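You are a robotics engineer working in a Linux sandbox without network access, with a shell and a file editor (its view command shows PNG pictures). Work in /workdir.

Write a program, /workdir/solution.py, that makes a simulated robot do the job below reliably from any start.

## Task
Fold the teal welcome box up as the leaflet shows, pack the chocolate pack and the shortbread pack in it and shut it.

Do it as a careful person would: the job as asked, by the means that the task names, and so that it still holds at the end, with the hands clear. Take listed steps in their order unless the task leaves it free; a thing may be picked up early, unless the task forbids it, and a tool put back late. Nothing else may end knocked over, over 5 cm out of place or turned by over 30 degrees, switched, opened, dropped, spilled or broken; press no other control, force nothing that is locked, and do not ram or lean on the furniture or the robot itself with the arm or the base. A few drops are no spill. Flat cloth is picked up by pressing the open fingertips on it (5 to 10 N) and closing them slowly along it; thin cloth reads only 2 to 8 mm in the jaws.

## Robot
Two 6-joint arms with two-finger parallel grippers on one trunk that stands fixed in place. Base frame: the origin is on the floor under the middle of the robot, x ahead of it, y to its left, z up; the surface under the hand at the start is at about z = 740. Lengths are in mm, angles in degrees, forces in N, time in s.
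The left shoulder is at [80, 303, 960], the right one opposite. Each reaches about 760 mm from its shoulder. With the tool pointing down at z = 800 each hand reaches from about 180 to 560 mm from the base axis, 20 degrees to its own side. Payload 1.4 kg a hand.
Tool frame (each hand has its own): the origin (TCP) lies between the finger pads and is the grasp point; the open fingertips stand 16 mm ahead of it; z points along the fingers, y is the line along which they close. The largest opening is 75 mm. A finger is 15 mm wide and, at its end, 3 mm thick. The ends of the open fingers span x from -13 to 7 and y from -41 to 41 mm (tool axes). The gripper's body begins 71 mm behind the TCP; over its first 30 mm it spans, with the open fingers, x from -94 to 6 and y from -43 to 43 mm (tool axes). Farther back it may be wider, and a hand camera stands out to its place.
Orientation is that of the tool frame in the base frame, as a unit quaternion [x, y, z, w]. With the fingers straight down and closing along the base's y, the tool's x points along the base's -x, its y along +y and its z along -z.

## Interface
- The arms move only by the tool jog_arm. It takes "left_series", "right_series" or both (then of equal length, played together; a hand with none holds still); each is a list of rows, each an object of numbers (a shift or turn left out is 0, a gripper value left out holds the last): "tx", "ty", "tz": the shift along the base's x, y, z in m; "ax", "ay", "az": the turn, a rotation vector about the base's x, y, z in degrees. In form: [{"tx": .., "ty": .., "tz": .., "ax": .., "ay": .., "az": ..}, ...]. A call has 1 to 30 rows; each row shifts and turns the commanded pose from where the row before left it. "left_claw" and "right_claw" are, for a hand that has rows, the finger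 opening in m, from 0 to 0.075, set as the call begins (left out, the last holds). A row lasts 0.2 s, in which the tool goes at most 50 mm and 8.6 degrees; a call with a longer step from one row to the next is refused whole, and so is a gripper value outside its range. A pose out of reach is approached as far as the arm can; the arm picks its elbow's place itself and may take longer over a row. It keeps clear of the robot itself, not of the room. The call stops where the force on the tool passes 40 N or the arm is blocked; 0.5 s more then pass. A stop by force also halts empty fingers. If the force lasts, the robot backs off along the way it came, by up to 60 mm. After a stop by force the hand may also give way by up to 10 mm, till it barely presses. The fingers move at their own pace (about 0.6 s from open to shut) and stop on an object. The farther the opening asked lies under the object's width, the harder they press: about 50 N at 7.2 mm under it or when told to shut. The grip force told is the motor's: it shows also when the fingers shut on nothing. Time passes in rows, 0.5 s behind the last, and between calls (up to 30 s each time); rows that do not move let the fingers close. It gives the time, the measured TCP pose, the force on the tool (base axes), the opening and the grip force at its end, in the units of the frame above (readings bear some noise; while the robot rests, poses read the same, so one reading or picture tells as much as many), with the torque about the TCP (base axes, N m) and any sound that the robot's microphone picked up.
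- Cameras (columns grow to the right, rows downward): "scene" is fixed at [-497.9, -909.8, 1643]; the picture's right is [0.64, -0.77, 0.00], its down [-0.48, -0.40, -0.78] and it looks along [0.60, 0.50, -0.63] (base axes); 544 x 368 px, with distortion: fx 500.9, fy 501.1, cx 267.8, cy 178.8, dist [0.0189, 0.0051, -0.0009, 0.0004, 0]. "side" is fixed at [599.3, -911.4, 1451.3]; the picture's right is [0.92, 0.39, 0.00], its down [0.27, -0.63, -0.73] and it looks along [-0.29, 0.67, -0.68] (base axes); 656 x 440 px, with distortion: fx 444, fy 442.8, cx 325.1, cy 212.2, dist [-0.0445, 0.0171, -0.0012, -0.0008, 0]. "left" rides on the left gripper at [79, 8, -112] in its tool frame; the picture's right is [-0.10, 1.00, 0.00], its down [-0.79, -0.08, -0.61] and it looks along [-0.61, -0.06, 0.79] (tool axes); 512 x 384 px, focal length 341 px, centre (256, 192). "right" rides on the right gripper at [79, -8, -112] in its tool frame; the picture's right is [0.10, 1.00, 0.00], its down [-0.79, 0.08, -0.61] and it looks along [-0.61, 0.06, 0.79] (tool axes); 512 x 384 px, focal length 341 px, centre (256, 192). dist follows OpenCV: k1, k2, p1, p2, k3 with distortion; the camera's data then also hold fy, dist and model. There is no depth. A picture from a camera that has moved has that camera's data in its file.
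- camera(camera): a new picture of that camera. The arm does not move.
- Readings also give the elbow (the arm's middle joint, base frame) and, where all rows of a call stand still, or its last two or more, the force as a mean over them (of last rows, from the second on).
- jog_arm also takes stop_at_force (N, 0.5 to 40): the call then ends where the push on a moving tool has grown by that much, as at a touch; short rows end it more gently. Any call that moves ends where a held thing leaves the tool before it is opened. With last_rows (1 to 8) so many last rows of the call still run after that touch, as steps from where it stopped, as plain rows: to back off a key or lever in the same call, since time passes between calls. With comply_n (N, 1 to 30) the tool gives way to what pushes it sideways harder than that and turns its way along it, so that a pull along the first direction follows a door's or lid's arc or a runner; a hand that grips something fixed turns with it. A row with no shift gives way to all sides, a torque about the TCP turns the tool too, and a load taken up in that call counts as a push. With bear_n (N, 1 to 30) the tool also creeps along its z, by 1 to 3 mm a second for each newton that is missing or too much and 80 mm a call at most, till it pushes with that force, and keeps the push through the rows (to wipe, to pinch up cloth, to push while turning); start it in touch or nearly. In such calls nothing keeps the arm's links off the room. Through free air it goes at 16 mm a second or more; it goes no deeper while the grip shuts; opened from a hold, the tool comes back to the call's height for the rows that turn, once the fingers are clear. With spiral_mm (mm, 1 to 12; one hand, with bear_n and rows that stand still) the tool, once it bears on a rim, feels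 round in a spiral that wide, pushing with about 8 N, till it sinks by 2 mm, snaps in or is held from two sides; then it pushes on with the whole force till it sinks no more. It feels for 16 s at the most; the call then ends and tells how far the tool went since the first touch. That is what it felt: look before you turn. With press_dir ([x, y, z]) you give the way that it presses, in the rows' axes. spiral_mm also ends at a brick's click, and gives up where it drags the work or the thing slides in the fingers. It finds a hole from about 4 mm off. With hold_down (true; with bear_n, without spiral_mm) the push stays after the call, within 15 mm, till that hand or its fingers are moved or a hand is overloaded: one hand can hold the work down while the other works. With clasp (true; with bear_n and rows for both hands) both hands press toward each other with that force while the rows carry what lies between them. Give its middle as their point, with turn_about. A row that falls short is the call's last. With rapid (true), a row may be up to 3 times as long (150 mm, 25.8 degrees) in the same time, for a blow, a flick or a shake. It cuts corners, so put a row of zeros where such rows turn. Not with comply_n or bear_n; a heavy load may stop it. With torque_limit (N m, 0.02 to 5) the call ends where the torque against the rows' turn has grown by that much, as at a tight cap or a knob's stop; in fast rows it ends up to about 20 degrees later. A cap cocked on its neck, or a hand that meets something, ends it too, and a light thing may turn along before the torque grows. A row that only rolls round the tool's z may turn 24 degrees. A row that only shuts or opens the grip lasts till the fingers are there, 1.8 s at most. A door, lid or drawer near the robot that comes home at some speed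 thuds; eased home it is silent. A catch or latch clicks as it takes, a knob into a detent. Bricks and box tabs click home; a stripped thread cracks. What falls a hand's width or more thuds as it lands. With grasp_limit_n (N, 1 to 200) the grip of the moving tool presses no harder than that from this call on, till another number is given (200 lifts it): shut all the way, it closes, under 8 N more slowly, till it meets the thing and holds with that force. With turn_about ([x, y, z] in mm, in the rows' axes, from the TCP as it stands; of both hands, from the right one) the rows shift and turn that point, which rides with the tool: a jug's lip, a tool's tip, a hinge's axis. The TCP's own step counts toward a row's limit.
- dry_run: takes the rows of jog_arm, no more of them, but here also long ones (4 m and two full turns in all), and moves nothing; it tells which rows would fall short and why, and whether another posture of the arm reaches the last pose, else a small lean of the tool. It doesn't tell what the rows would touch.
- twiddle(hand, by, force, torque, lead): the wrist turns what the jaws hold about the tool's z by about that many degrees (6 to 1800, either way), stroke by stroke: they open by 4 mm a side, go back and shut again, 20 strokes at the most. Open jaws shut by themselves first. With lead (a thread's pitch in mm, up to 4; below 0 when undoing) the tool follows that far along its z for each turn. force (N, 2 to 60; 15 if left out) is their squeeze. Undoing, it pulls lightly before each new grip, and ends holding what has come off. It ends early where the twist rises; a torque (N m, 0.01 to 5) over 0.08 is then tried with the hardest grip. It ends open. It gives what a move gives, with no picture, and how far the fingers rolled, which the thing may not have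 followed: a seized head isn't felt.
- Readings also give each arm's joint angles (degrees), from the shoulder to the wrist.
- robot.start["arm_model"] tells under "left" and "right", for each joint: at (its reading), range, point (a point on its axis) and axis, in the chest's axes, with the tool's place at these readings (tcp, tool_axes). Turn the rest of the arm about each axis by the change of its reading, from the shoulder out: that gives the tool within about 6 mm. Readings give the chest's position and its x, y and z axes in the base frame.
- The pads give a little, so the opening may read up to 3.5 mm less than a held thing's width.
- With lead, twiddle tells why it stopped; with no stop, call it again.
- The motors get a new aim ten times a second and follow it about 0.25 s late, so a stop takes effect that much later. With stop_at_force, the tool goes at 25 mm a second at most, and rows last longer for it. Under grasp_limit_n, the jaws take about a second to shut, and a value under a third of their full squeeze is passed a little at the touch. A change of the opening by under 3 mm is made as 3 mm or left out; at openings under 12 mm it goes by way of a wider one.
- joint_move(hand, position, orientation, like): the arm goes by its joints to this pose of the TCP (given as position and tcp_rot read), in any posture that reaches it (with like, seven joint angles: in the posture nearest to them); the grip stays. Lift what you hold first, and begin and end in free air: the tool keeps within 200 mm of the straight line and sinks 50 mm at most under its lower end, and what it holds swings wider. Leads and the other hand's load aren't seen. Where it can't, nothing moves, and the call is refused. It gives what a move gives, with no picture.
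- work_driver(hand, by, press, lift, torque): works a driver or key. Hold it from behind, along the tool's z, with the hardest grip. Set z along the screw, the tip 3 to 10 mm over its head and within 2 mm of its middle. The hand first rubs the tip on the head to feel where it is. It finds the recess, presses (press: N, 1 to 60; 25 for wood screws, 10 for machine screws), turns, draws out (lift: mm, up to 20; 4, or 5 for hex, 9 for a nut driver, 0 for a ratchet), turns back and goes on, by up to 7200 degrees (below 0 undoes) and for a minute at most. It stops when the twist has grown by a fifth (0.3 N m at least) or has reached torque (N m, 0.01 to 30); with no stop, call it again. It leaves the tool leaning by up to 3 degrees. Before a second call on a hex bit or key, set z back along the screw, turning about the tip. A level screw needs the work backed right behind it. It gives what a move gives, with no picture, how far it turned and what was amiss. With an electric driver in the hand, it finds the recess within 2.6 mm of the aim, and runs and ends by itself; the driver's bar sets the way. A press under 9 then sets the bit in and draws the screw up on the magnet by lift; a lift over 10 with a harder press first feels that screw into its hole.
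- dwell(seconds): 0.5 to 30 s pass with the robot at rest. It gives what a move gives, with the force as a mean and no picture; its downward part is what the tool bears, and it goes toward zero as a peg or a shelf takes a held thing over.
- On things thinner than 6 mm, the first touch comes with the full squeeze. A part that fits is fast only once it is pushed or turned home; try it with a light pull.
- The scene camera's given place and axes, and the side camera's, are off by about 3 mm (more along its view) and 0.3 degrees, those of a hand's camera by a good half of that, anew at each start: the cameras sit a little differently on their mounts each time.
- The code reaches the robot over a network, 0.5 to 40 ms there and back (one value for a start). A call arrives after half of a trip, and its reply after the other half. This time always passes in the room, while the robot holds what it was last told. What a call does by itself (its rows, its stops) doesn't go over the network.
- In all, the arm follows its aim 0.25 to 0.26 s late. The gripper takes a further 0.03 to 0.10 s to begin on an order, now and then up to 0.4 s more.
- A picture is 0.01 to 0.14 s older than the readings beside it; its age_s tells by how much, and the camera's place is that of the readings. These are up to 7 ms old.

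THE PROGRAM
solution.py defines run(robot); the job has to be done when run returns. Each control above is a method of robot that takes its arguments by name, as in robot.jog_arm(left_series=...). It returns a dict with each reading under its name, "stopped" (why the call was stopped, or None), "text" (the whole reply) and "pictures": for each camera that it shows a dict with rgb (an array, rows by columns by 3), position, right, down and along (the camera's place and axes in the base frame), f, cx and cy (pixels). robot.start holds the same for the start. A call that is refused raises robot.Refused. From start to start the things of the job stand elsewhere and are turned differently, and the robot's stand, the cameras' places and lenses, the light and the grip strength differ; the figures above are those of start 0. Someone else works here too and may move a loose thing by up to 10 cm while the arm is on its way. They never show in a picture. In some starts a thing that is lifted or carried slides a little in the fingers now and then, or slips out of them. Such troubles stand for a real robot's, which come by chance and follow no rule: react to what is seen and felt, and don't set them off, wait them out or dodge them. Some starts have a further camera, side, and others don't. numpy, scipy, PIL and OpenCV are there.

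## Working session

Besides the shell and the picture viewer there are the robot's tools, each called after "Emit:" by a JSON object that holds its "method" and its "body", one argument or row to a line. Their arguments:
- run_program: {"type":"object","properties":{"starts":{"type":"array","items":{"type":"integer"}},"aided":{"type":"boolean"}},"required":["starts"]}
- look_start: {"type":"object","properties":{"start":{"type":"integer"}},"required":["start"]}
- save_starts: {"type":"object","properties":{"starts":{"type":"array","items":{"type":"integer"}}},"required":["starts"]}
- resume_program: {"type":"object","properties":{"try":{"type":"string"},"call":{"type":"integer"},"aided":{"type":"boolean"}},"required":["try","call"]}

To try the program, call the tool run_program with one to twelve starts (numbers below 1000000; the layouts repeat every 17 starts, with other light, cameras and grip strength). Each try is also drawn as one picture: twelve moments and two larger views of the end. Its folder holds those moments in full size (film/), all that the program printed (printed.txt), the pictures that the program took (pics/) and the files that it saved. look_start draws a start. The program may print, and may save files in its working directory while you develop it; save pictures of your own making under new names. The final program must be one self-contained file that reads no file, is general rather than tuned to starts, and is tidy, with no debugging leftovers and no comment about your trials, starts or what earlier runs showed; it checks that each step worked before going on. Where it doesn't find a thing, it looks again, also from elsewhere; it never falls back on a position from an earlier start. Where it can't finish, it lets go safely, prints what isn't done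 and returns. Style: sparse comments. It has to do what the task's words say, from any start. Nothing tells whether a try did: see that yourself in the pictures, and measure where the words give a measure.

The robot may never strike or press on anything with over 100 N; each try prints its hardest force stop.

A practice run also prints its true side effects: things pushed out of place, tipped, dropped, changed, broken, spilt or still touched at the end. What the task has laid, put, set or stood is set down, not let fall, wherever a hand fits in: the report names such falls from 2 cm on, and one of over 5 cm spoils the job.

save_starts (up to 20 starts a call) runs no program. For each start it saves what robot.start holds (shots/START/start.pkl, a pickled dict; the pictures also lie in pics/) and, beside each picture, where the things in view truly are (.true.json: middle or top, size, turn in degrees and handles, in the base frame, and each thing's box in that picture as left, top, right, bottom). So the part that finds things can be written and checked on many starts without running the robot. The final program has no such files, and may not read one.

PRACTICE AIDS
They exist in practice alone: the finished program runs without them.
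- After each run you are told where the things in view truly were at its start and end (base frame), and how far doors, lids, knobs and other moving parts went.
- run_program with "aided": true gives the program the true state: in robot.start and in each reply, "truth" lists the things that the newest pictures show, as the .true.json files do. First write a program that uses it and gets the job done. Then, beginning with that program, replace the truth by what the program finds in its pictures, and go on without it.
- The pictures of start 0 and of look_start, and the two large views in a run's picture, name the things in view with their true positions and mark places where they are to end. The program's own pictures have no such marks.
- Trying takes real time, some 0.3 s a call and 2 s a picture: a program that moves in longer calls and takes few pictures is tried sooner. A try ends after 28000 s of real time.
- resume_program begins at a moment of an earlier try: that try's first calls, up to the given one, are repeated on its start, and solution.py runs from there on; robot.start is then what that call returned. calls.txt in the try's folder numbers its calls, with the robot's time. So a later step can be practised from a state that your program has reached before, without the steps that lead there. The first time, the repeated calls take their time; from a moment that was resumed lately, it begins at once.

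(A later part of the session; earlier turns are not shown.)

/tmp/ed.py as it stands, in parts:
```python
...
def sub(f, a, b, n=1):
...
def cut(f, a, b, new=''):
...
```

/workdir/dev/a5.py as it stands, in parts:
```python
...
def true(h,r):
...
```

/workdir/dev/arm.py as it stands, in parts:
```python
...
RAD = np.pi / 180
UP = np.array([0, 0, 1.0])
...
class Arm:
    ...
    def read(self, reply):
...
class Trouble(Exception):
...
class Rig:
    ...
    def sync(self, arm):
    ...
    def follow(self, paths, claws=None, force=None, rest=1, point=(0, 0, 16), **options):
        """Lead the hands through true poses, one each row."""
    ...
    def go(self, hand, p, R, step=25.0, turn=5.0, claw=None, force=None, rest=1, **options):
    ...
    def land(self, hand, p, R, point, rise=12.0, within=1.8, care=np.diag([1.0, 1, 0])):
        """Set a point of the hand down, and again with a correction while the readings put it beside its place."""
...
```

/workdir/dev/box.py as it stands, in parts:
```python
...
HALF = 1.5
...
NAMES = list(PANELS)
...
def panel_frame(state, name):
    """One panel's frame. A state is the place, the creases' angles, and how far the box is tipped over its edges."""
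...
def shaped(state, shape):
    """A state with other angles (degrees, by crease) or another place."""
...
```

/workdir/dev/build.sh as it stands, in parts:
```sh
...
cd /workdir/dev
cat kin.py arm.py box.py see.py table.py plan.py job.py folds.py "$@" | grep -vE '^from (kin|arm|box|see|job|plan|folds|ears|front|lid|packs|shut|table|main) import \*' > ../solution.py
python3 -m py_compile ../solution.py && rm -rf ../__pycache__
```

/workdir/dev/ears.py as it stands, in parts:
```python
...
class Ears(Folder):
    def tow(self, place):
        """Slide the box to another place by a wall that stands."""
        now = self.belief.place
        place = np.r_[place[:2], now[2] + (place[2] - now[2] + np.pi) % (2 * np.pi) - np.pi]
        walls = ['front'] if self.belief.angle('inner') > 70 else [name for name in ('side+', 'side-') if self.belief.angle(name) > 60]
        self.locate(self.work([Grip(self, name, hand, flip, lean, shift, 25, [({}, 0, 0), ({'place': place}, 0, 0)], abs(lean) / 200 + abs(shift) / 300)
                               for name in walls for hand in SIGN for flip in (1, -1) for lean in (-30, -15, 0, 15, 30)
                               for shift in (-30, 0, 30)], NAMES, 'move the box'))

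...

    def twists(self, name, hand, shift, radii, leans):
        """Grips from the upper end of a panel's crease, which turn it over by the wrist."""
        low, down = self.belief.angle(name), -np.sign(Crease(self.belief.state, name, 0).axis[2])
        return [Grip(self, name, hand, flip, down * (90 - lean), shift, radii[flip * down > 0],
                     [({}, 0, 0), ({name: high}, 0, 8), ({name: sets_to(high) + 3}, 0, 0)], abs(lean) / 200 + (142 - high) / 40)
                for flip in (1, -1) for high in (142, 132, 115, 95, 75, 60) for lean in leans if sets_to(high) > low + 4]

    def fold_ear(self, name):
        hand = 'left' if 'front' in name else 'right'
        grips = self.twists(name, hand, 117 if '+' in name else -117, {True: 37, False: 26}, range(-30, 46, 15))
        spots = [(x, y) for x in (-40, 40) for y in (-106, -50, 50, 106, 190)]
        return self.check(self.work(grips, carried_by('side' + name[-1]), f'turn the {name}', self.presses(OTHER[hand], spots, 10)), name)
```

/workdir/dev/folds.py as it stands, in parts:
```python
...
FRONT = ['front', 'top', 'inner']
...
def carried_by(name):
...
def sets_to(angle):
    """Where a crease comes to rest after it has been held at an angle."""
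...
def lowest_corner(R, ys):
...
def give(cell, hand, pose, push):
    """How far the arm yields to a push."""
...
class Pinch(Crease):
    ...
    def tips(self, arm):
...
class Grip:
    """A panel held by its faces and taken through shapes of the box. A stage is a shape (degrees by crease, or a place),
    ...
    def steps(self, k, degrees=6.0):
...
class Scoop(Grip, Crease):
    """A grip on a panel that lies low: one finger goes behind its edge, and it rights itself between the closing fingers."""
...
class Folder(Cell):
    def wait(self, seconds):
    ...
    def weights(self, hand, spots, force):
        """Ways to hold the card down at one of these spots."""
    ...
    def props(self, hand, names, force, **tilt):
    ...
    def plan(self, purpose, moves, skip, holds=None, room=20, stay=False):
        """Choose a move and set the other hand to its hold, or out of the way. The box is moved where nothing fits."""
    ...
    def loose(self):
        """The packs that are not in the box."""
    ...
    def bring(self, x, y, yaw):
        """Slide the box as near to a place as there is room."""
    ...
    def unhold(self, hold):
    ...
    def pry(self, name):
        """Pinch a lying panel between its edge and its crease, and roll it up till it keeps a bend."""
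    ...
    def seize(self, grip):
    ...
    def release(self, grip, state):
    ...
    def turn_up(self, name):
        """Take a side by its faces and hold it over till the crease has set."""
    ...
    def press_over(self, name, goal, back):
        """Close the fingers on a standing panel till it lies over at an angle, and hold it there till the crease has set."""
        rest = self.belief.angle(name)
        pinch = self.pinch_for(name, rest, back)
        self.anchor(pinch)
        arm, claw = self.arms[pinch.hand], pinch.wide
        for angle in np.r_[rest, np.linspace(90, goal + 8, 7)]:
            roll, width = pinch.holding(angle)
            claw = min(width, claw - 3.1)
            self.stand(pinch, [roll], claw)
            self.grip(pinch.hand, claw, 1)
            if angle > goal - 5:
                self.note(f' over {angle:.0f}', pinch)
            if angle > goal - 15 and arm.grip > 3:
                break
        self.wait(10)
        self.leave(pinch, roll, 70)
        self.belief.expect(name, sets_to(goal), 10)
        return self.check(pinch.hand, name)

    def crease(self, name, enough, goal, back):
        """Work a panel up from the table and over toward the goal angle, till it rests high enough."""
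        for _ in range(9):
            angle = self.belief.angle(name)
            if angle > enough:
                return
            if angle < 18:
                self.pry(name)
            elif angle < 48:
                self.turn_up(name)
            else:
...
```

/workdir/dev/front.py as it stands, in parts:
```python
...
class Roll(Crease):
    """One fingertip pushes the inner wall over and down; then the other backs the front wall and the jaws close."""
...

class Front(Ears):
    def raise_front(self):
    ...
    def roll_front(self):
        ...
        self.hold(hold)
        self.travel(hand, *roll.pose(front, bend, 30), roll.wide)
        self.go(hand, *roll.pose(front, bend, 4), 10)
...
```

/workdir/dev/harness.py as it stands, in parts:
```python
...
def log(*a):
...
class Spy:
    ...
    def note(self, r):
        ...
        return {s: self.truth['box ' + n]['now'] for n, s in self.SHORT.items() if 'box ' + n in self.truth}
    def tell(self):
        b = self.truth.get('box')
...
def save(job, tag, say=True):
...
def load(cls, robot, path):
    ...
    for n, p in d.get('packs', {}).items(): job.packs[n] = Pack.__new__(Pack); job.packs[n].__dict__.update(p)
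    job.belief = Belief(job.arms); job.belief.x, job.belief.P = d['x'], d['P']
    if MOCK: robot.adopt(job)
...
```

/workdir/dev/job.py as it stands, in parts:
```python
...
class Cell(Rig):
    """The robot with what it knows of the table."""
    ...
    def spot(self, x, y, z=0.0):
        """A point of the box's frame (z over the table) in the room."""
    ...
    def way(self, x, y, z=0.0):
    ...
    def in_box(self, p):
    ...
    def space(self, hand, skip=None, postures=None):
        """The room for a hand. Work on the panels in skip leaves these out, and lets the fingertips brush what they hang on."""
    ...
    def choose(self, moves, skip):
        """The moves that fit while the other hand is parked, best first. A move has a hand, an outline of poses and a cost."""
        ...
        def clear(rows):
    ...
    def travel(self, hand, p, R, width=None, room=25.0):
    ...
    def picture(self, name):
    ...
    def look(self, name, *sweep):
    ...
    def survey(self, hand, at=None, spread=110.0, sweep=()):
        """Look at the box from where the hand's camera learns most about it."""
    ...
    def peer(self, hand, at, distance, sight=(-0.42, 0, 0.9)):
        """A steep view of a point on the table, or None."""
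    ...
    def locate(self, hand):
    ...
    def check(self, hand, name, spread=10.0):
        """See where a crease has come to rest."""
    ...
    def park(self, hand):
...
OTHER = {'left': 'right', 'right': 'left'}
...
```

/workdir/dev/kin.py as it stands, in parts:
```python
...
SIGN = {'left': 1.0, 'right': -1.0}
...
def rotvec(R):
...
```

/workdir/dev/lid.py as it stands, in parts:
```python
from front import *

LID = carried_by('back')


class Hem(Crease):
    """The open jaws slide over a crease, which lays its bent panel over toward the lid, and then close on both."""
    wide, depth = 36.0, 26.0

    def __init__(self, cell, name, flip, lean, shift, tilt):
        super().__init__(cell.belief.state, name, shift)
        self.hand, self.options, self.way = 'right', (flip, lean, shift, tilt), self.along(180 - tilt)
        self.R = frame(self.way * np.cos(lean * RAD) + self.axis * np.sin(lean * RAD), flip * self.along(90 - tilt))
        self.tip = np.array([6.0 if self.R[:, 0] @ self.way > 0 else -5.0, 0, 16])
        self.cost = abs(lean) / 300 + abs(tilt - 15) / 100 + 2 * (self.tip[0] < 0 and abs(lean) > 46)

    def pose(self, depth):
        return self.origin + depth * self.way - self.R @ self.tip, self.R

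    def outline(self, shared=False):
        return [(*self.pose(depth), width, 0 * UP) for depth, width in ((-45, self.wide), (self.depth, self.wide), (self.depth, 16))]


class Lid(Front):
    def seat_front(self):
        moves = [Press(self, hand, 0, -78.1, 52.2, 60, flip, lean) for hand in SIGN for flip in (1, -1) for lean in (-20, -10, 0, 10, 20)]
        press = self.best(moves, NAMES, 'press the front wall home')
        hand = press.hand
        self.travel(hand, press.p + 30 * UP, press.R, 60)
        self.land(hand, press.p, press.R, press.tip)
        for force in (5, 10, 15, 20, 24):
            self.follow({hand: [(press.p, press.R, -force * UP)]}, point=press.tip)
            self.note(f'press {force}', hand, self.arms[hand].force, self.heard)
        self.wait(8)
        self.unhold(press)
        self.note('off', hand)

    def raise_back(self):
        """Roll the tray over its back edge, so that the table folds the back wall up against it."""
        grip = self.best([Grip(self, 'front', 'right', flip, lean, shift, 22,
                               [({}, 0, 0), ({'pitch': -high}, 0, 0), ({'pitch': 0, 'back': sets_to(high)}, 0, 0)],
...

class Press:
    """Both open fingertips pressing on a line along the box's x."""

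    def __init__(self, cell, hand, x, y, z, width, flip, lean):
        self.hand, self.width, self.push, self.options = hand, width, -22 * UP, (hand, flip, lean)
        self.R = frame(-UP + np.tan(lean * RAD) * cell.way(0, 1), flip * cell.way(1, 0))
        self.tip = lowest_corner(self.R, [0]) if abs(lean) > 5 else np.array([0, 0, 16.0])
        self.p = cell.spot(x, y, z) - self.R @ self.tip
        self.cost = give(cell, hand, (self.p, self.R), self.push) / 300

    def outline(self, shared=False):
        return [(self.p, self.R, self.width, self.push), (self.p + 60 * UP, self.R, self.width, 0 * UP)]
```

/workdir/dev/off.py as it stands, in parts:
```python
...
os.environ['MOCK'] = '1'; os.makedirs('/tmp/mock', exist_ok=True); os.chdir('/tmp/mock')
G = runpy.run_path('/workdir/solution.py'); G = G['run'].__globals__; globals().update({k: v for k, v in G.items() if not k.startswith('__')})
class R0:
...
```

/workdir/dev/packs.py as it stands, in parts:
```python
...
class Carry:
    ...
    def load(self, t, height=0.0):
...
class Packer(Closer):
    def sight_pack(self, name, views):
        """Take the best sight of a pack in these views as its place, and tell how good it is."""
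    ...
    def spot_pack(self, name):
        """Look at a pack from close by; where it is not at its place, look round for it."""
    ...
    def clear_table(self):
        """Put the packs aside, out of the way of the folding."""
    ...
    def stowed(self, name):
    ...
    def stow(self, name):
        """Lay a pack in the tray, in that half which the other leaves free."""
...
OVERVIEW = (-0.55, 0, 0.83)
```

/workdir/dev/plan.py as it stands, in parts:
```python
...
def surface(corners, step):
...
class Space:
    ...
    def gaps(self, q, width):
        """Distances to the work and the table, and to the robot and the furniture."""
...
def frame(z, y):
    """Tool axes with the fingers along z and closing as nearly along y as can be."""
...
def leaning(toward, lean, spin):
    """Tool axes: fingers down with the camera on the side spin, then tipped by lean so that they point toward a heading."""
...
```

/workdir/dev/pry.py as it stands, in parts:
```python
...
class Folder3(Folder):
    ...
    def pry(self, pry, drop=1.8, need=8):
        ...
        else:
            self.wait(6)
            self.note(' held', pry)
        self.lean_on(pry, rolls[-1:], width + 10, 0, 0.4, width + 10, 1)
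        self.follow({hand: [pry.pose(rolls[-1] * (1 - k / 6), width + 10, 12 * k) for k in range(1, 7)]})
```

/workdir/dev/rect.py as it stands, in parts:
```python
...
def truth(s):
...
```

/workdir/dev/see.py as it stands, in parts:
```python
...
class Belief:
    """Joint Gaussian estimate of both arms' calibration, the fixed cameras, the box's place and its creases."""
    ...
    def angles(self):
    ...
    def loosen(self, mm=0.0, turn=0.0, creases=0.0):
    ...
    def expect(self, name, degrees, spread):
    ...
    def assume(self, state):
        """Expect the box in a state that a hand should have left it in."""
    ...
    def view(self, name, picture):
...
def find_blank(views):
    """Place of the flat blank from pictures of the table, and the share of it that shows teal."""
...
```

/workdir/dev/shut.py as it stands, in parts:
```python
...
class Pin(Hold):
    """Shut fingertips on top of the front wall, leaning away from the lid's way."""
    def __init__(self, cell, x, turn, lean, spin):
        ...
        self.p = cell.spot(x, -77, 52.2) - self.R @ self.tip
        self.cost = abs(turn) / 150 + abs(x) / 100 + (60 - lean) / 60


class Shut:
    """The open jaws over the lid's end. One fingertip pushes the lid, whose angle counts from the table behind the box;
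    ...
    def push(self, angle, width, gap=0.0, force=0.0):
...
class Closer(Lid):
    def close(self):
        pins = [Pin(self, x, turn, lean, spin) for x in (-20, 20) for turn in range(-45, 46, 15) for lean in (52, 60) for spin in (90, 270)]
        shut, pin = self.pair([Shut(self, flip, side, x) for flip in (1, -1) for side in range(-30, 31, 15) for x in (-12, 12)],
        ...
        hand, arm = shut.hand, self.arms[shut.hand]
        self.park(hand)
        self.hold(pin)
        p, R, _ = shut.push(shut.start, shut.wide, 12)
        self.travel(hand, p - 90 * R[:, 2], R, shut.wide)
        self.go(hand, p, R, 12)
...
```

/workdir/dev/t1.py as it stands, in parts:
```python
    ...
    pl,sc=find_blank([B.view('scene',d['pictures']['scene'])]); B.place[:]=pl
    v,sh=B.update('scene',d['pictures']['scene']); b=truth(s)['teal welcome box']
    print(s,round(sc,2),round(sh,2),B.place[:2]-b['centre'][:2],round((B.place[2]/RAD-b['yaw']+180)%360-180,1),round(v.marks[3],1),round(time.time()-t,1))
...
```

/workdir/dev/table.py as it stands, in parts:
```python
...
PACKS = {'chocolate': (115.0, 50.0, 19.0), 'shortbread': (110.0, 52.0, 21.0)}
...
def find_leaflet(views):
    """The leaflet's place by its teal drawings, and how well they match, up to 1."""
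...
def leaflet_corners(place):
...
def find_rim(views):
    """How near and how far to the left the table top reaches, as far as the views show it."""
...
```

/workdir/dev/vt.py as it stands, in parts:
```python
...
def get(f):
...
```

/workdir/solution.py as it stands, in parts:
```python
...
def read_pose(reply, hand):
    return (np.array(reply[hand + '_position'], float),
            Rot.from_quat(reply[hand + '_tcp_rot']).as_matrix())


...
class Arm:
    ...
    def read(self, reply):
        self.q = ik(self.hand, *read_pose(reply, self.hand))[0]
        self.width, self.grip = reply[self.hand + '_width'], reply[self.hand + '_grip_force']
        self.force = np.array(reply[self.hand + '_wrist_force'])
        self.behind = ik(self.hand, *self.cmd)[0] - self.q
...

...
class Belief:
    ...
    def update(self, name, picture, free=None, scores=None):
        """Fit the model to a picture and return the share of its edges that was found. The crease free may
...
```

```bash
cd /workdir/dev; python3 - <<'E'
exec(open('/tmp/ed.py').read())
cut('ears.py','    def tow(self','    def twists','')
cut('ears.py',"        grips = self.twists(",None,'''        spots = [(x, y) for x in (-40, 40) for y in (-106, -50, 50, 106, 190)]
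        self.work(f'turn the {name}', lambda: self.twists(name, hand, 117 if '+' in name else -117, {True: 37, False: 26}, range(-30, 46, 15)),
                  carried_by('side' + name[-1]), lambda: self.weights(OTHER[hand], spots, 10))
        return self.check(hand, name)
''')
cut('front.py','class Front(Ears):',"        self.travel(hand, *roll.pose(front, bend, 30)",'''class Press:
    """Both open fingertips pressing on top of the front wall, over its tabs."""

    def __init__(self, cell, hand, flip, lean):
        self.hand, self.width, self.push, self.options = hand, 60, -22 * UP, (hand, flip, lean)
        self.R = frame(-UP + np.tan(lean * RAD) * cell.way(0, 1), flip * cell.way(1, 0))
        self.tip = lowest_corner(self.R, [0]) if abs(lean) > 5 else np.array([0, 0, 16.0])
        self.p = cell.spot(0, -78.1, 52.2) - self.R @ self.tip
        self.cost = give(cell, hand, (self.p, self.R), self.push) / 300

    def outline(self):
        return [(self.p, self.R, self.width, self.push), (self.p + 60 * UP, self.R, self.width, 0 * UP)]


class Front(Ears):
    def bend(self):
        """How far the inner wall is turned against the front wall."""
        return self.belief.angle('top') + self.belief.angle('inner')

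    def start_front(self):
        """Tip the blank by a side, so that a finger gets under the inner wall, and give that its first bend."""
        hand = self.work('bend the inner wall', lambda: [
            Scoop(self, 'top', self.bend(), 'left', flip, lean, shift,
                  [({'top': low, 'roll': 12}, 0, 0), ({'top': 80}, 0, 8), ({'top': sets_to(80) + 3}, 0, 0)], abs(lean) / 200 + low / 60 - shift / 200)
            for flip in (1, -1) for low in (45, 55, 65) for lean in range(-45, 46, 15) for shift in (0, 25)],
            FRONT, lambda: self.props('right', ['side+'], 0, roll=12))
        return self.check(hand, 'top')

    def raise_front(self):
        """Carry the front wall up by the inner wall's edge, and then bend it well over at its top."""
        hand = self.work('raise the front', lambda: [
            Scoop(self, 'top', self.bend(), 'left', flip, lean, 0,
                  [({'top': low, 'inner': 0}, 0, 0), ({'top': 77}, 0, 0), ({'front': 90, 'top': 12}, 3, 7), ({'front': 50, 'top': 52}, 0, 0),
                   ({'front': 26, 'top': high}, -2, 8), ({'front': 40, 'top': 62, 'inner': 5}, 0, 0)], abs(lean) / 200 + (low - high) / 60, 4)
            for flip in (1, -1) for low in (65, 72) for high in (109, 116, 122) for lean in range(-45, 46, 15)],
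            FRONT, lambda: self.weights('right', [(x, y) for x in (-30, 0, 30) for y in (-25, 0, 20)], 16))
        return self.check(hand, 'front')

    def seat_front(self):
        """Press the rolled wall down till its tabs click into their slots."""
        press, _ = self.plan('press the front wall home', lambda: [
            Press(self, hand, flip, lean) for hand in SIGN for flip in (1, -1) for lean in (-20, -10, 0, 10, 20)], NAMES)
        hand = press.hand
        self.travel(hand, press.p + 30 * UP, press.R, press.width)
        self.land(hand, press.p, press.R, press.tip)
        for force in (5, 10, 15, 20, 24):
            self.follow({hand: [(press.p, press.R, -force * UP)]}, point=press.tip)
            self.note(f'press {force}', hand, self.arms[hand].force, self.heard)
            if self.locked() and force > 12:
                break
        self.wait(4)
        self.unhold(press)
        self.locate(hand)

    def locked(self):
        return self.heard.count('click') > 1

    def roll_front(self):
        roll, hold = self.plan('roll the inner wall in', lambda: [
            Roll(self, 'left', flip, lean, tilt) for flip in (1, -1) for lean in range(-30, 31, 15) for tilt in (28, 35)],
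            NAMES, lambda: self.weights('right', [(x, y) for x in (-40, 0, 40) for y in (50, 106, 160)], 14))
        hand, (front, bend), arm = roll.hand, roll.start, self.arms[roll.hand]
''')
sub('front.py','''        self.park(hand)
        for name in FRONT:
            self.belief.expect(name, 90, 4)
''','''        for name in FRONT + ['side+', 'side-', 'front ear+', 'front ear-']:
            self.belief.expect(name, 90, 4)
        self.check(hand, 'front', 4)
''')
open('lid.py','w').write('''from front import *

LID = carried_by('back')


class Lay:
    """Shut fingertips that push the open lid down onto the table."""
    hand = 'right'

    def __init__(self, cell, turn, lean):
        self.state, self.options, ahead = cell.belief.state, (turn, lean), cell.belief.place[2] / RAD + 180
        self.angles = {name: cell.belief.angle(name) for name in ('back', 'lid')}
        self.R = leaning(ahead + turn, lean, ahead + 180)
        self.cost = abs(lean - 10) / 100 + abs(turn) / 300

    def pose(self, share, gap=0.0, force=0.0):
        R, t = panel_frame(shaped(self.state, {name: share * angle for name, angle in self.angles.items()}), 'lid')
        return R @ [0, 205, HALF + gap] + t - self.R @ lowest_corner(self.R, (-3, 3)), self.R, -force * UP

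    def outline(self, shared=False):
        return [(*self.pose(*stage)[:2], 0, 0 * UP) for stage in ((1, 35), (0, 0), (0, 80))]


class Lid(Front):
    def swing(self):
        """The lid's angle from the table behind the box."""
        return self.belief.angle('back') + self.belief.angle('lid')

    def steadying(self):
        return self.props('left', ['front'], 8)

    def raise_back(self):
        """Roll the tray over its back edge, so that the table folds the back wall up against it."""
        grip, _ = self.plan('roll the tray over', lambda: [
            Grip(self, 'front', 'right', flip, lean, shift, 22, [({}, 0, 0), ({'pitch': -high}, 0, 0), ({'pitch': 0, 'back': sets_to(high)}, 0, 0)],
                 abs(lean) / 200 + abs(shift) / 500 - high / 40)
            for flip in (1, -1) for lean in range(-45, 46, 15) for shift in (0, -25, 25) for high in (60, 70, 80, 88)], FRONT)
        hand, (p, R) = grip.hand, grip.pose(grip.states[0])
        if self.seize(grip):
            self.follow({hand: [(*grip.pose(state), -5 * UP) for state in grip.steps(1, 1.5)]}, point=(self.spot(0, 81.5) - p) @ R)
            self.note('roll', hand, np.degrees(rotvec(self.arms[hand].pose()[1] @ R.T)))
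            self.wait(9)
            self.follow({hand: [grip.pose(state) for state in grip.steps(2)]})
            self.belief.assume(grip.states[-1])
            self.belief.expect('lid', self.belief.angle('lid'), 3)
        self.release(grip, grip.states[0])
        return self.check(hand, 'back')

    def lift_lid(self):
        """Carry the back wall upright by the lid's flap, and fold the flap in if it is not yet."""
        def grips():
            rest = self.belief.angle('flap')
            ends = [[({'back': back, 'flap': high}, 0, 8), ({'back': 40, 'flap': sets_to(high) + 3}, 0, 0)]
                    for back, high in ((35, 110), (25, 110), (25, 95))] if rest < 44 else [[({'back': 36}, 0, 0)]]
            return [Scoop(self, 'flap', rest, 'right', flip, lean, shift,
                          [({'flap': low}, 0, 0), ({'back': 50, 'flap': rest}, 0, 0), ({'back': top}, 0, 8), ({'back': 50}, 0, 0)] + end,
                          abs(lean) / 200 + (low - top - sum(end[0][0].values())) / 60 + abs(shift) / 1000)
                    for flip in (1, -1) for lean in range(-45, 46, 15) for shift in (0, -25, 25)
                    for low in (max(rest, 20), max(rest + 12, 40)) for top in (90, 76) for end in ends]
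        hand = self.work('take hold of the flap', grips, ['flap'] if self.swing() > 12 else LID[::-1], self.steadying)
        self.check(hand, 'back')
        return self.check(hand, 'flap')

    def fold_wing(self, name):
        hand = self.work(f'turn the {name}', lambda: [
            Scoop(self, name, self.belief.angle(name), 'right', flip, lean, shift,
                  [({name: low}, 0, 0), ({name: high}, 0, 9), ({name: sets_to(high) + 4}, 0, 0)], abs(lean) / 200 + (low - high) / 60 + abs(shift - 222) / 200)
            for flip in (1, -1) for low in (50, 60) for high in (98, 110, 125) for lean in range(-75, 76, 15) for shift in (222, 245)],
            [name], self.steadying)
        self.check(hand, 'back')
        return self.check(hand, name)

    def lay_lid(self):
        """Lay the lid back on the table, where its wings can be creased hard."""
        lay, hold = self.plan('lay the lid down', lambda: [Lay(self, turn, lean) for turn in (-45, 0, 45) for lean in (0, 10, 20, 30)],
                              LID, self.steadying)
        self.travel(lay.hand, *lay.pose(1, 35)[:2], 0)
        self.follow({lay.hand: [lay.pose(1, 10)] + [lay.pose(share) for share in np.linspace(1, 0, 12)] + [lay.pose(0, 0, 4)]})
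        self.wait(10)
        self.follow({lay.hand: [lay.pose(0, gap) for gap in (0, 10, 30, 60, 80)]})
        self.unhold(hold)
        self.belief.expect('lid', 0, 2)
        self.belief.expect('back', 0, 3)
        return self.check(lay.hand, 'back')
''')
sub('shut.py','''        self.cost = abs(turn) / 150 + abs(x) / 100 + (60 - lean) / 60''','''        self.path = self.p[None]
        self.cost = abs(turn) / 150 + abs(x) / 100 + (60 - lean) / 60''')
cut('shut.py',"        pins = [Pin(","        p, R, _ = shut.push(shut.start",'''        shut, pin = self.plan('shut the lid', lambda: [
            Shut(self, flip, side, x) for flip in (1, -1) for side in range(-30, 31, 15) for x in (-12, 12)], LID, lambda: self.choose([
                Pin(self, x, turn, lean, spin) for x in (-20, 20) for turn in range(-45, 46, 15) for lean in (52, 60) for spin in (90, 270)], NAMES), 8)
        hand, arm = shut.hand, self.arms[shut.hand]
''')
cut('shut.py',"        self.wait(10)\n        self.note('later', hand)\n        self.unhold",None,'''        self.wait(6)
        self.unhold(pin)
        for name in LID:
            self.belief.expect(name, 90, 2)
        self.check('left', 'lid', 4)
''')
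cut('folds.py','    def crease(self',None,'''    def crease(self, name, goal, back):
        """The next step in working a panel up from the table and over toward the goal angle."""
        angle = self.belief.angle(name)
        if angle < 18:
            self.pry(name)
        elif angle < 48:
            self.turn_up(name)
        else:
            self.press_over(name, goal, back)
''')
sub('harness.py',"job.belief = Belief(job.arms);","job.rim = getattr(job, 'rim', np.array([150, 500.])); job.belief = Belief(job.arms, job.packs);")
sub('harness.py',"    def tell(self):","""    def pack_error(self, name, pack):
        t = self.truth.get(name + ' pack')
        if not t or not pack: return '-'
        return f"err {(pack.centre - t['centre']).round(0)} {(pack.yaw / RAD - t['yaw'] + 90) % 180 - 90:.0f} true {t['centre']} y{t['yaw']:.0f} t{t['tilt']}"
    def tell(self):""")
E
cat > main.py <<'E'
from packs import *

# ---------------------------------------------------------------- the job

EARS = ['front ear+', 'front ear-', 'back ear+', 'back ear-']


class Job(Packer):
    def explore(self):
        """Find the leaflet and the blank, calibrate both arms on the blank, and find the table's rim and the packs."""
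        fixed = [name for name in ('scene', 'side') if name in self.robot.start['pictures']]
        views = [self.belief.view(name, self.robot.start['pictures'][name]) for name in fixed]
        for tries in range(4):
            self.belief = Belief(self.arms, self.packs)
            for hand, sign in SIGN.items():
                if tries:
                    self.travel(hand, np.array([290, (380 - 90 * tries + 60) * sign, 1050]), leaning(0, 10, 180 - 25 * sign), 75)
                    views.append(self.belief.view(hand, self.picture(hand)))
                else:
                    self.park(hand)
            views += [self.belief.view(name, self.picture(name)) for name in fixed]
            leaflet, match = find_leaflet(views)
            self.fixtures = surface(leaflet_corners(leaflet if match > 0.25 else np.array([520, -150, 0.0])), 12)
            self.belief.place[:], share = find_blank(views)
            self.note('found', None, leaflet, round(match, 2), self.belief.place, round(share, 2))
            if share > 0.45 and all(self.calibrate(hand) for hand in SIGN):
                break
            views = views[-len(fixed):]
        else:
            raise Trouble('the blank is not to be seen')
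        self.look('scene')
        views = [self.peer('right', (300, -120), 340, OVERVIEW)]
        self.park('right')
        views += [self.peer('left', at, 340, OVERVIEW) for at in ((290, 130), (400, 400), (560, 130))]
        views = [view for view in views if view]
        self.rim = find_rim(views)
        if self.rim is None:
            raise Trouble('the table is not to be seen')
        self.note('rim', None, self.rim)
        for name in PACKS:
            if self.sight_pack(name, views) < 0.8:
                self.spot_pack(name)

    def calibrate(self, hand):
        self.park(OTHER[hand])
        seen = 0
        for tries in range(12):
            seen += self.survey(hand)
            if seen == 6:
                return True
            if tries > seen + 1:
                self.belief.loosen(8, 3)
                self.look('scene')
        return False

    def next_step(self):
        """What the box needs next: where it should stand for that, the work, and the panel that is worked on."""
        angle = self.belief.angle
        if not self.locked():
            if self.bend() > 150:
                return None, self.seat_front, None
            for name, x in (('side-', 368), ('side+', 428)):
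                if angle(name) < 74:
                    return (x, -20, 180), lambda: self.crease(name, 140, 32), name
            for name in EARS:
                if angle(name) < 72:
                    return (395, -20, 180), lambda: self.fold_ear(name), name
            if self.bend() < 18:
                return (395, -20, 180), self.start_front, 'top'
            return (395, -20, 180), self.raise_front if angle('front') < 25 or self.bend() < 45 else self.roll_front, 'front'
        if self.swing() > 174:
            return None
        if angle('flap') < 44:
            return (400, 10, 180), self.lift_lid if self.swing() > 12 or angle('flap') > 30 else self.raise_back, 'back'
        for name, place in (('wing+', (420, 20, 187)), ('wing-', (400, 30, 162))):
            if angle(name) < 48:
                return (place, lambda: self.fold_wing(name), name) if self.swing() > 15 else (None, self.lift_lid, 'back')
        for name in ('wing-', 'wing+'):
            if angle(name) < 84:
                return ((400, 10, 175), lambda: self.press_over(name, 150, 34), name) if self.swing() < 6 else (None, self.lay_lid, 'back')
        if self.swing() < 15:
            return (400, 10, 180), self.lift_lid, 'back'
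        for name in sorted(PACKS, key=lambda name: name in self.loose()):
            if not self.stowed(name):
                return (400, 10, 180), lambda: self.stow(name), None
        return (400, 10, 180), self.close, 'back'

    def withdraw(self):
        """Let go of whatever the hands hold, and take them clear."""
        for hand in ('right', 'left'):
            arm = self.arms[hand]
            for tries in range(4):
                try:
                    self.sync(arm)
                    if tries or self.space(hand).gaps(arm.q, arm.width)[0] < 25:
                        if arm.grip > 1:
                            self.grip(hand, arm.width + 20)
                        p, R = arm.pose()
                        self.go(hand, p + 40 * (UP if tries else -R[:, 2]), R, 10)
                    self.park(hand)
                    break
                except Trouble as trouble:
                    self.note('withdraw', None, trouble)
        self.belief.tilt = np.zeros(2)

    def recover(self, name):
        self.withdraw()
        self.belief.loosen(10, 4, 4)
        if name:
            self.check('left' if name in FRONT + EARS[:2] else 'right', name, 20)
        else:
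            self.locate('left')

    def finish(self, until=lambda: False):
        troubles, name = 0, False
        for _ in range(90):
            try:
                if name is not False:
                    self.recover(name)
                name = None
                if not self.locked():
                    self.clear_table()
                step = self.next_step()
                if step is None or until():
                    return
                place, work, panel = step
                if place:
                    self.bring(*place)
                name = panel
                work()
                name = False
                save(self, self.robot.n)
            except Trouble as trouble:
                self.note('TROUBLE', None, trouble)
                troubles += 1
                if troubles > TROUBLES:
                    raise
        raise Trouble('the work takes too many steps')


TROUBLES = 2
E
cat > xb.py <<'E'
def _note(self, tag, P=None, *more):
    s = ''
    if hasattr(P, 'foot'):
        A = self.arms[P.hand]; t = P.tips(A) - P.origin
        s = f"in {t[0] @ P.out:.1f} {t[0][2]:.1f} out {t[1] @ P.out:.1f} {t[1][2]:.1f} w {A.width} g {A.grip} F {A.force[2]:.0f}"
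    elif isinstance(P, str):
        A = self.arms[P]; p, R = A.pose(); s = f'tip {self.in_box(p + 16 * R[:, 2])} w {A.width}'
    log(self.robot.n, tag, s, *more, self.robot.tell())
Cell.note = _note
def tell_angles(J, guess={}):
    for n, a in (guess if MOCK else J.robot.angles()).items(): J.belief.expect(n, a, 1.5)
_check = Cell.check
def _told_check(J, hand, name, spread=10.0):
    if MOCK: J.survey(hand); return J.belief.angle(name)
    n = J.robot.n; _check(J, hand, name, spread)
    log('   seen', name, round(J.belief.angle(name)), 'true', round(J.robot.angles().get(name, -99)), 'in', J.robot.n - n)
    return J.belief.angle(name)
Cell.check = _told_check
def begin(robot):
    robot = Spy(robot); J = Job(robot); robot.job = J
    return J
def resume(robot, path):
    J = load(Job, robot, '/workdir/runs/' + path)
    for a in J.arms.values():
        if not MOCK and a.hand + '_position' in robot.start: a.read(robot.start)
    return J
def guarded(J, f):
    import traceback, time
    t = time.process_time()
    try: f()
    except Trouble as e: log('END', e)
    except Exception: log(traceback.format_exc())
    finally: log('cpu', round(time.process_time() - t), 'calls', J.robot.n, 'time', J.robot.t); finish(J)
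E
cat > x20.py <<'E'
def run(robot):
    J = begin(robot)
    def f():
        J.explore(); save(J, 'cal'); J.clear_table(); save(J, 'clear'); J.bring(368, -20, 180); save(J, 'placed')
    guarded(J, f)
E
sed -i 's/^cat kin.py.*"\$@"/cat kin.py arm.py box.py see.py table.py plan.py job.py folds.py ears.py front.py lid.py shut.py packs.py main.py "$@"/' build.sh; cat build.sh; ./build.sh harness.py xb.py x20.py; python3 -m pyflakes ../solution.py 2>&1 | head -20
```

```text
#!/bin/bash
# usage: build.sh files...
cd /workdir/dev
cat kin.py arm.py box.py see.py table.py plan.py job.py folds.py ears.py front.py lid.py shut.py packs.py main.py "$@" | grep -vE '^from (kin|arm|box|see|job|plan|folds|ears|front|lid|packs|shut|table|main) import \*' > ../solution.py
python3 -m py_compile ../solution.py && rm -rf ../__pycache__
python3.13: No module named pyflakes
```

```bash
cd /workdir/dev; cat > mock.py <<'E'
import os, sys, runpy, time, pickle, json, glob, numpy as np
S = int(sys.argv[1]) if len(sys.argv) > 1 else None
D = f'/tmp/mock{"" if S is None else S}'
os.environ['MOCK'] = '1'; os.makedirs(D, exist_ok=True); os.chdir(D)
from scipy.spatial.transform import Rotation as Rot
G = runpy.run_path('/workdir/solution.py'); G = G['run'].__globals__
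class Mock:
    class Refused(Exception): pass
    def __init__(s): s.start = {} if S is None else pickle.load(open(f'/workdir/shots/{S}/start.pkl', 'rb')); s.t = 0; s.n = 0
    def adopt(s, job): s.job = job; s.w = {h: a.width for h, a in job.arms.items()}
    def reply(s):
        r = {'stopped': None, 'text': '', 'time': s.t}; s.n += 1
        for h, a in s.job.arms.items():
            p, R = G['fk'](h, a.aim)
            r.update({h + '_position': p, h + '_tcp_rot': Rot.from_matrix(R).as_quat(), h + '_width': s.w[h], h + '_wrist_force': [0, 0, 20], h + '_grip_force': 9})
        return r
    def jog_arm(s, **k):
        for h in s.w:
            if h + '_claw' in k: assert 0 <= k[h + '_claw'] <= .075 and h + '_series' in k; s.w[h] = 9 if k[h + '_claw'] == .003 else max(k[h + '_claw'] * 1000, 2)
            s.t += .2 * len(k.get(h + '_series', []))
        return s.reply()
    def joint_move(s, **k): return s.reply()
    def dwell(s, seconds): s.t += seconds; return s.reply()
m = Mock(); t = time.time()
Job = G['Job']
def explore(J):
    m.adopt(J)
    T = {t['name']: t for f in glob.glob(f'/workdir/shots/{S}/pics/*.true.json') for t in json.load(open(f))['things']}
    b = T['teal welcome box']; J.belief.place[:] = [*b['centre'][:2], b['yaw'] * G['RAD']]
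    J.fixtures = G['surface'](G['leaflet_corners'](pickle.load(open('/workdir/dev/leaflets.pkl', 'rb'))[S]), 12)
    J.rim = np.array([270 if S in (1, 2, 4, 5, 8, 11, 12, 16) else 160, 352.])
    J.belief.P *= 0.01
    for n, size in G['PACKS'].items(): t = T[n + ' pack']; J.packs[n] = G['Pack'](size, t['centre'], t['yaw'] * G['RAD'])
    J.park('left'); J.park('right')
Job.explore = explore
Job.spot_pack = lambda J, name: J.packs[name]
Job.survey = lambda J, *a, **k: True
seat = Job.seat_front
def seat2(J): seat(J); J.heard += 'click click'
Job.seat_front = seat2
pry = Job.pry
def pry2(J, name): pry(J, name); J.belief.expect(name, 22, 1)
Job.pry = pry2
try: G['run'](m)
finally: print(S, 'mock calls', m.n, 'sim', round(m.t), 'real', round(time.time() - t))
E
cat > x21.py <<'E'
def run(robot):
    J = begin(robot)
    def f():
        J.explore(); save(J, 'cal'); J.finish()
    guarded(J, f)
E
./build.sh harness.py xb.py x21.py; python3 mock.py 0; grep -vE ' (nip|roll|over|stage|shut|clamp|hook|home|lid|press|short|squeeze|open|off) |checkpoint' /tmp/mock0/log.txt | cut -c1-200
```

```text
0 mock calls 510 sim 797 real 124
2 carry  shortbread ('left', 1, -10, 0) 1 
7 took tip [ 179.  -292.8    5.3] w 48.5 9 
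14 carried tip [ 188.9 -585.5   14.6] w 48.5 9 
17 carry  chocolate ('left', 1, 20, 0) 1 
22 took tip [ -26.9 -309.2    6.8] w 46.5 9 
30 carried tip [  52.8 -632.8   16.4] w 46.5 9 
33 drag  1 ('left', -30, 40, 180) ('right', 60, 10, 180) 1 1 
45 bend the side-  ('right', 1, -25, 0, 36, 8) None 1 
70 take hold of the side-  ('right', 1, -30, 35, {'side-': 140}) None 0.79 
80 move the box  ('right', 1, -30, 0, {'place': array([408. , -20. ,   3.1])}) None 1 
86 bend the side+  ('right', -1, 25, 0, 36, 8) None 1 
110 take hold of the side+  ('left', 1, -30, 0, {'side+': 120}) None 1 
121 move the box  ('left', 1, 0, 0, {'place': array([395. , -20. ,   3.1])}) None 1 
127 turn the front ear+  ('left', 1, np.float64(90.0), 117, {'front ear+': 60}) ('right', -60, 20, 180) 0.75 
140 turn the front ear+  ('left', -1, np.float64(90.0), 117, {'front ear+': 142}) ('right', 60, 20, 180) 0.96 
153 turn the front ear-  ('left', -1, np.float64(-75.0), -117, {'front ear-': 142}) ('right', 60, 20, 180) 0.85 
166 turn the back ear+  ('right', 1, np.float64(-60.0), 117, {'back ear+': 142}) ('left', -30, 40, 270) 0.37 
179 turn the back ear-  ('right', 1, np.float64(75.0), -117, {'back ear-': 142}) ('left', -60, 40, 180) 1 
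192 bend the inner wall  ('left', -1, 0, 25, {'top': 80}) ('right', -1, 15, 30, {'roll': 12}) 1 
197 tipped tip [89.1 24.  66. ] w 2 [ 0.  11.9 -0. ] 
211 raise the front  ('left', -1, 45, 0, {'top': 77}) ('right', 60, 40, 180) 0.6 
269 move the box  ('left', -1, 0, 0, {'place': array([400. ,  10. ,   3.1])}) None 1 
285 take hold of the flap  ('right', 1, -45, 0, {'back': 50, 'flap': np.float64(0.0)}) ('left', -1, 0, 0, {}) 0.75 
290 tipped tip [  4.6 -76.8  26.1] w 9 [3.9 0.  0. ] 
307 move the box  ('left', -1, 0, 0, {'place': array([420. ,  20. ,   3.3])}) None 1 
314 turn the wing+  ('right', -1, 45, 222, {'wing+': 110}) ('left', -1, 0, 0, {}) 0.75 
318 tipped tip [  4.5 -76.7  26.2] w 9 [3.9 0.5 0. ] 
331 move the box  ('left', -1, 0, 0, {'place': array([400. ,  30. ,   2.8])}) None 1 
338 turn the wing-  ('right', 1, -60, 222, {'wing-': 110}) ('left', -1, 0, 0, {}) 0.38 
342 tipped tip [  4.7 -76.9  26.2] w 9 [ 3.7 -1.2  0. ] 
360 tipped tip [ -6.7 -76.4  29.5] w 9 [ 3.6 -1.4  0.2] 
367 move the box  ('left', -1, 0, 0, {'place': array([400. ,  10. ,   3.1])}) None 1 
374 bend the wing-  ('right', 1, 12, 222, 36, 34) None 1 
399 bend the wing+  ('right', -1, 12, 205, 36, 34) None 0.85 
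423 arranged  [0.  0.  0.  0.  0.  0.  0.  0.  0.  0.  0.  0.  0.  0.  0.  0.  0.  0.  0.  0.  0.  0.2 0.  0. ] 
423 move the box  ('left', -1, 0, 0, {'place': array([380. ,  40. ,   3.2])}) None 1 
430 take hold of the flap  ('right', 1, -45, 25, {'back': 50, 'flap': np.float64(67.35000000000001)}) ('left', -1, -15, 0, {}) 0.17 
434 tipped tip [  5.  -76.9  27.2] w 9 [3.9 0.5 0. ] 
449 move the box  ('left', -1, 0, 0, {'place': array([400. ,  10. ,   3.1])}) None 1 
456 carry  chocolate ('left', 1, 10, 1) 0.37 
461 took tip [ -89.  -294.5    6.1] w 46.5 9 
468 carried tip [-38.    2.4  18.4] w 46.5 9 
471 carry  shortbread ('left', 1, 0, 1) 0.3 
476 took tip [  52.3 -294.3    4.8] w 48.5 9 
483 carried tip [36.4  1.8 16.8] w 48.5 9 
496 narrow tip [  7.  -45.9 118. ] w 50.0 -0.49427301746043145 
503 unhooked tip [  7.2 -59.9  82.2] w 50.0 
508 free tip [  6.5 -61.  160.6] w 50.0 
cpu 123 calls 510 time 797.2000000000007
```

```bash
cd /workdir/dev; sed -i 's/for top in (90, 76) for end/for top in (90, 76, 62) for end/' lid.py; ./build.sh harness.py xb.py x20.py
```

```text
(no output)
```

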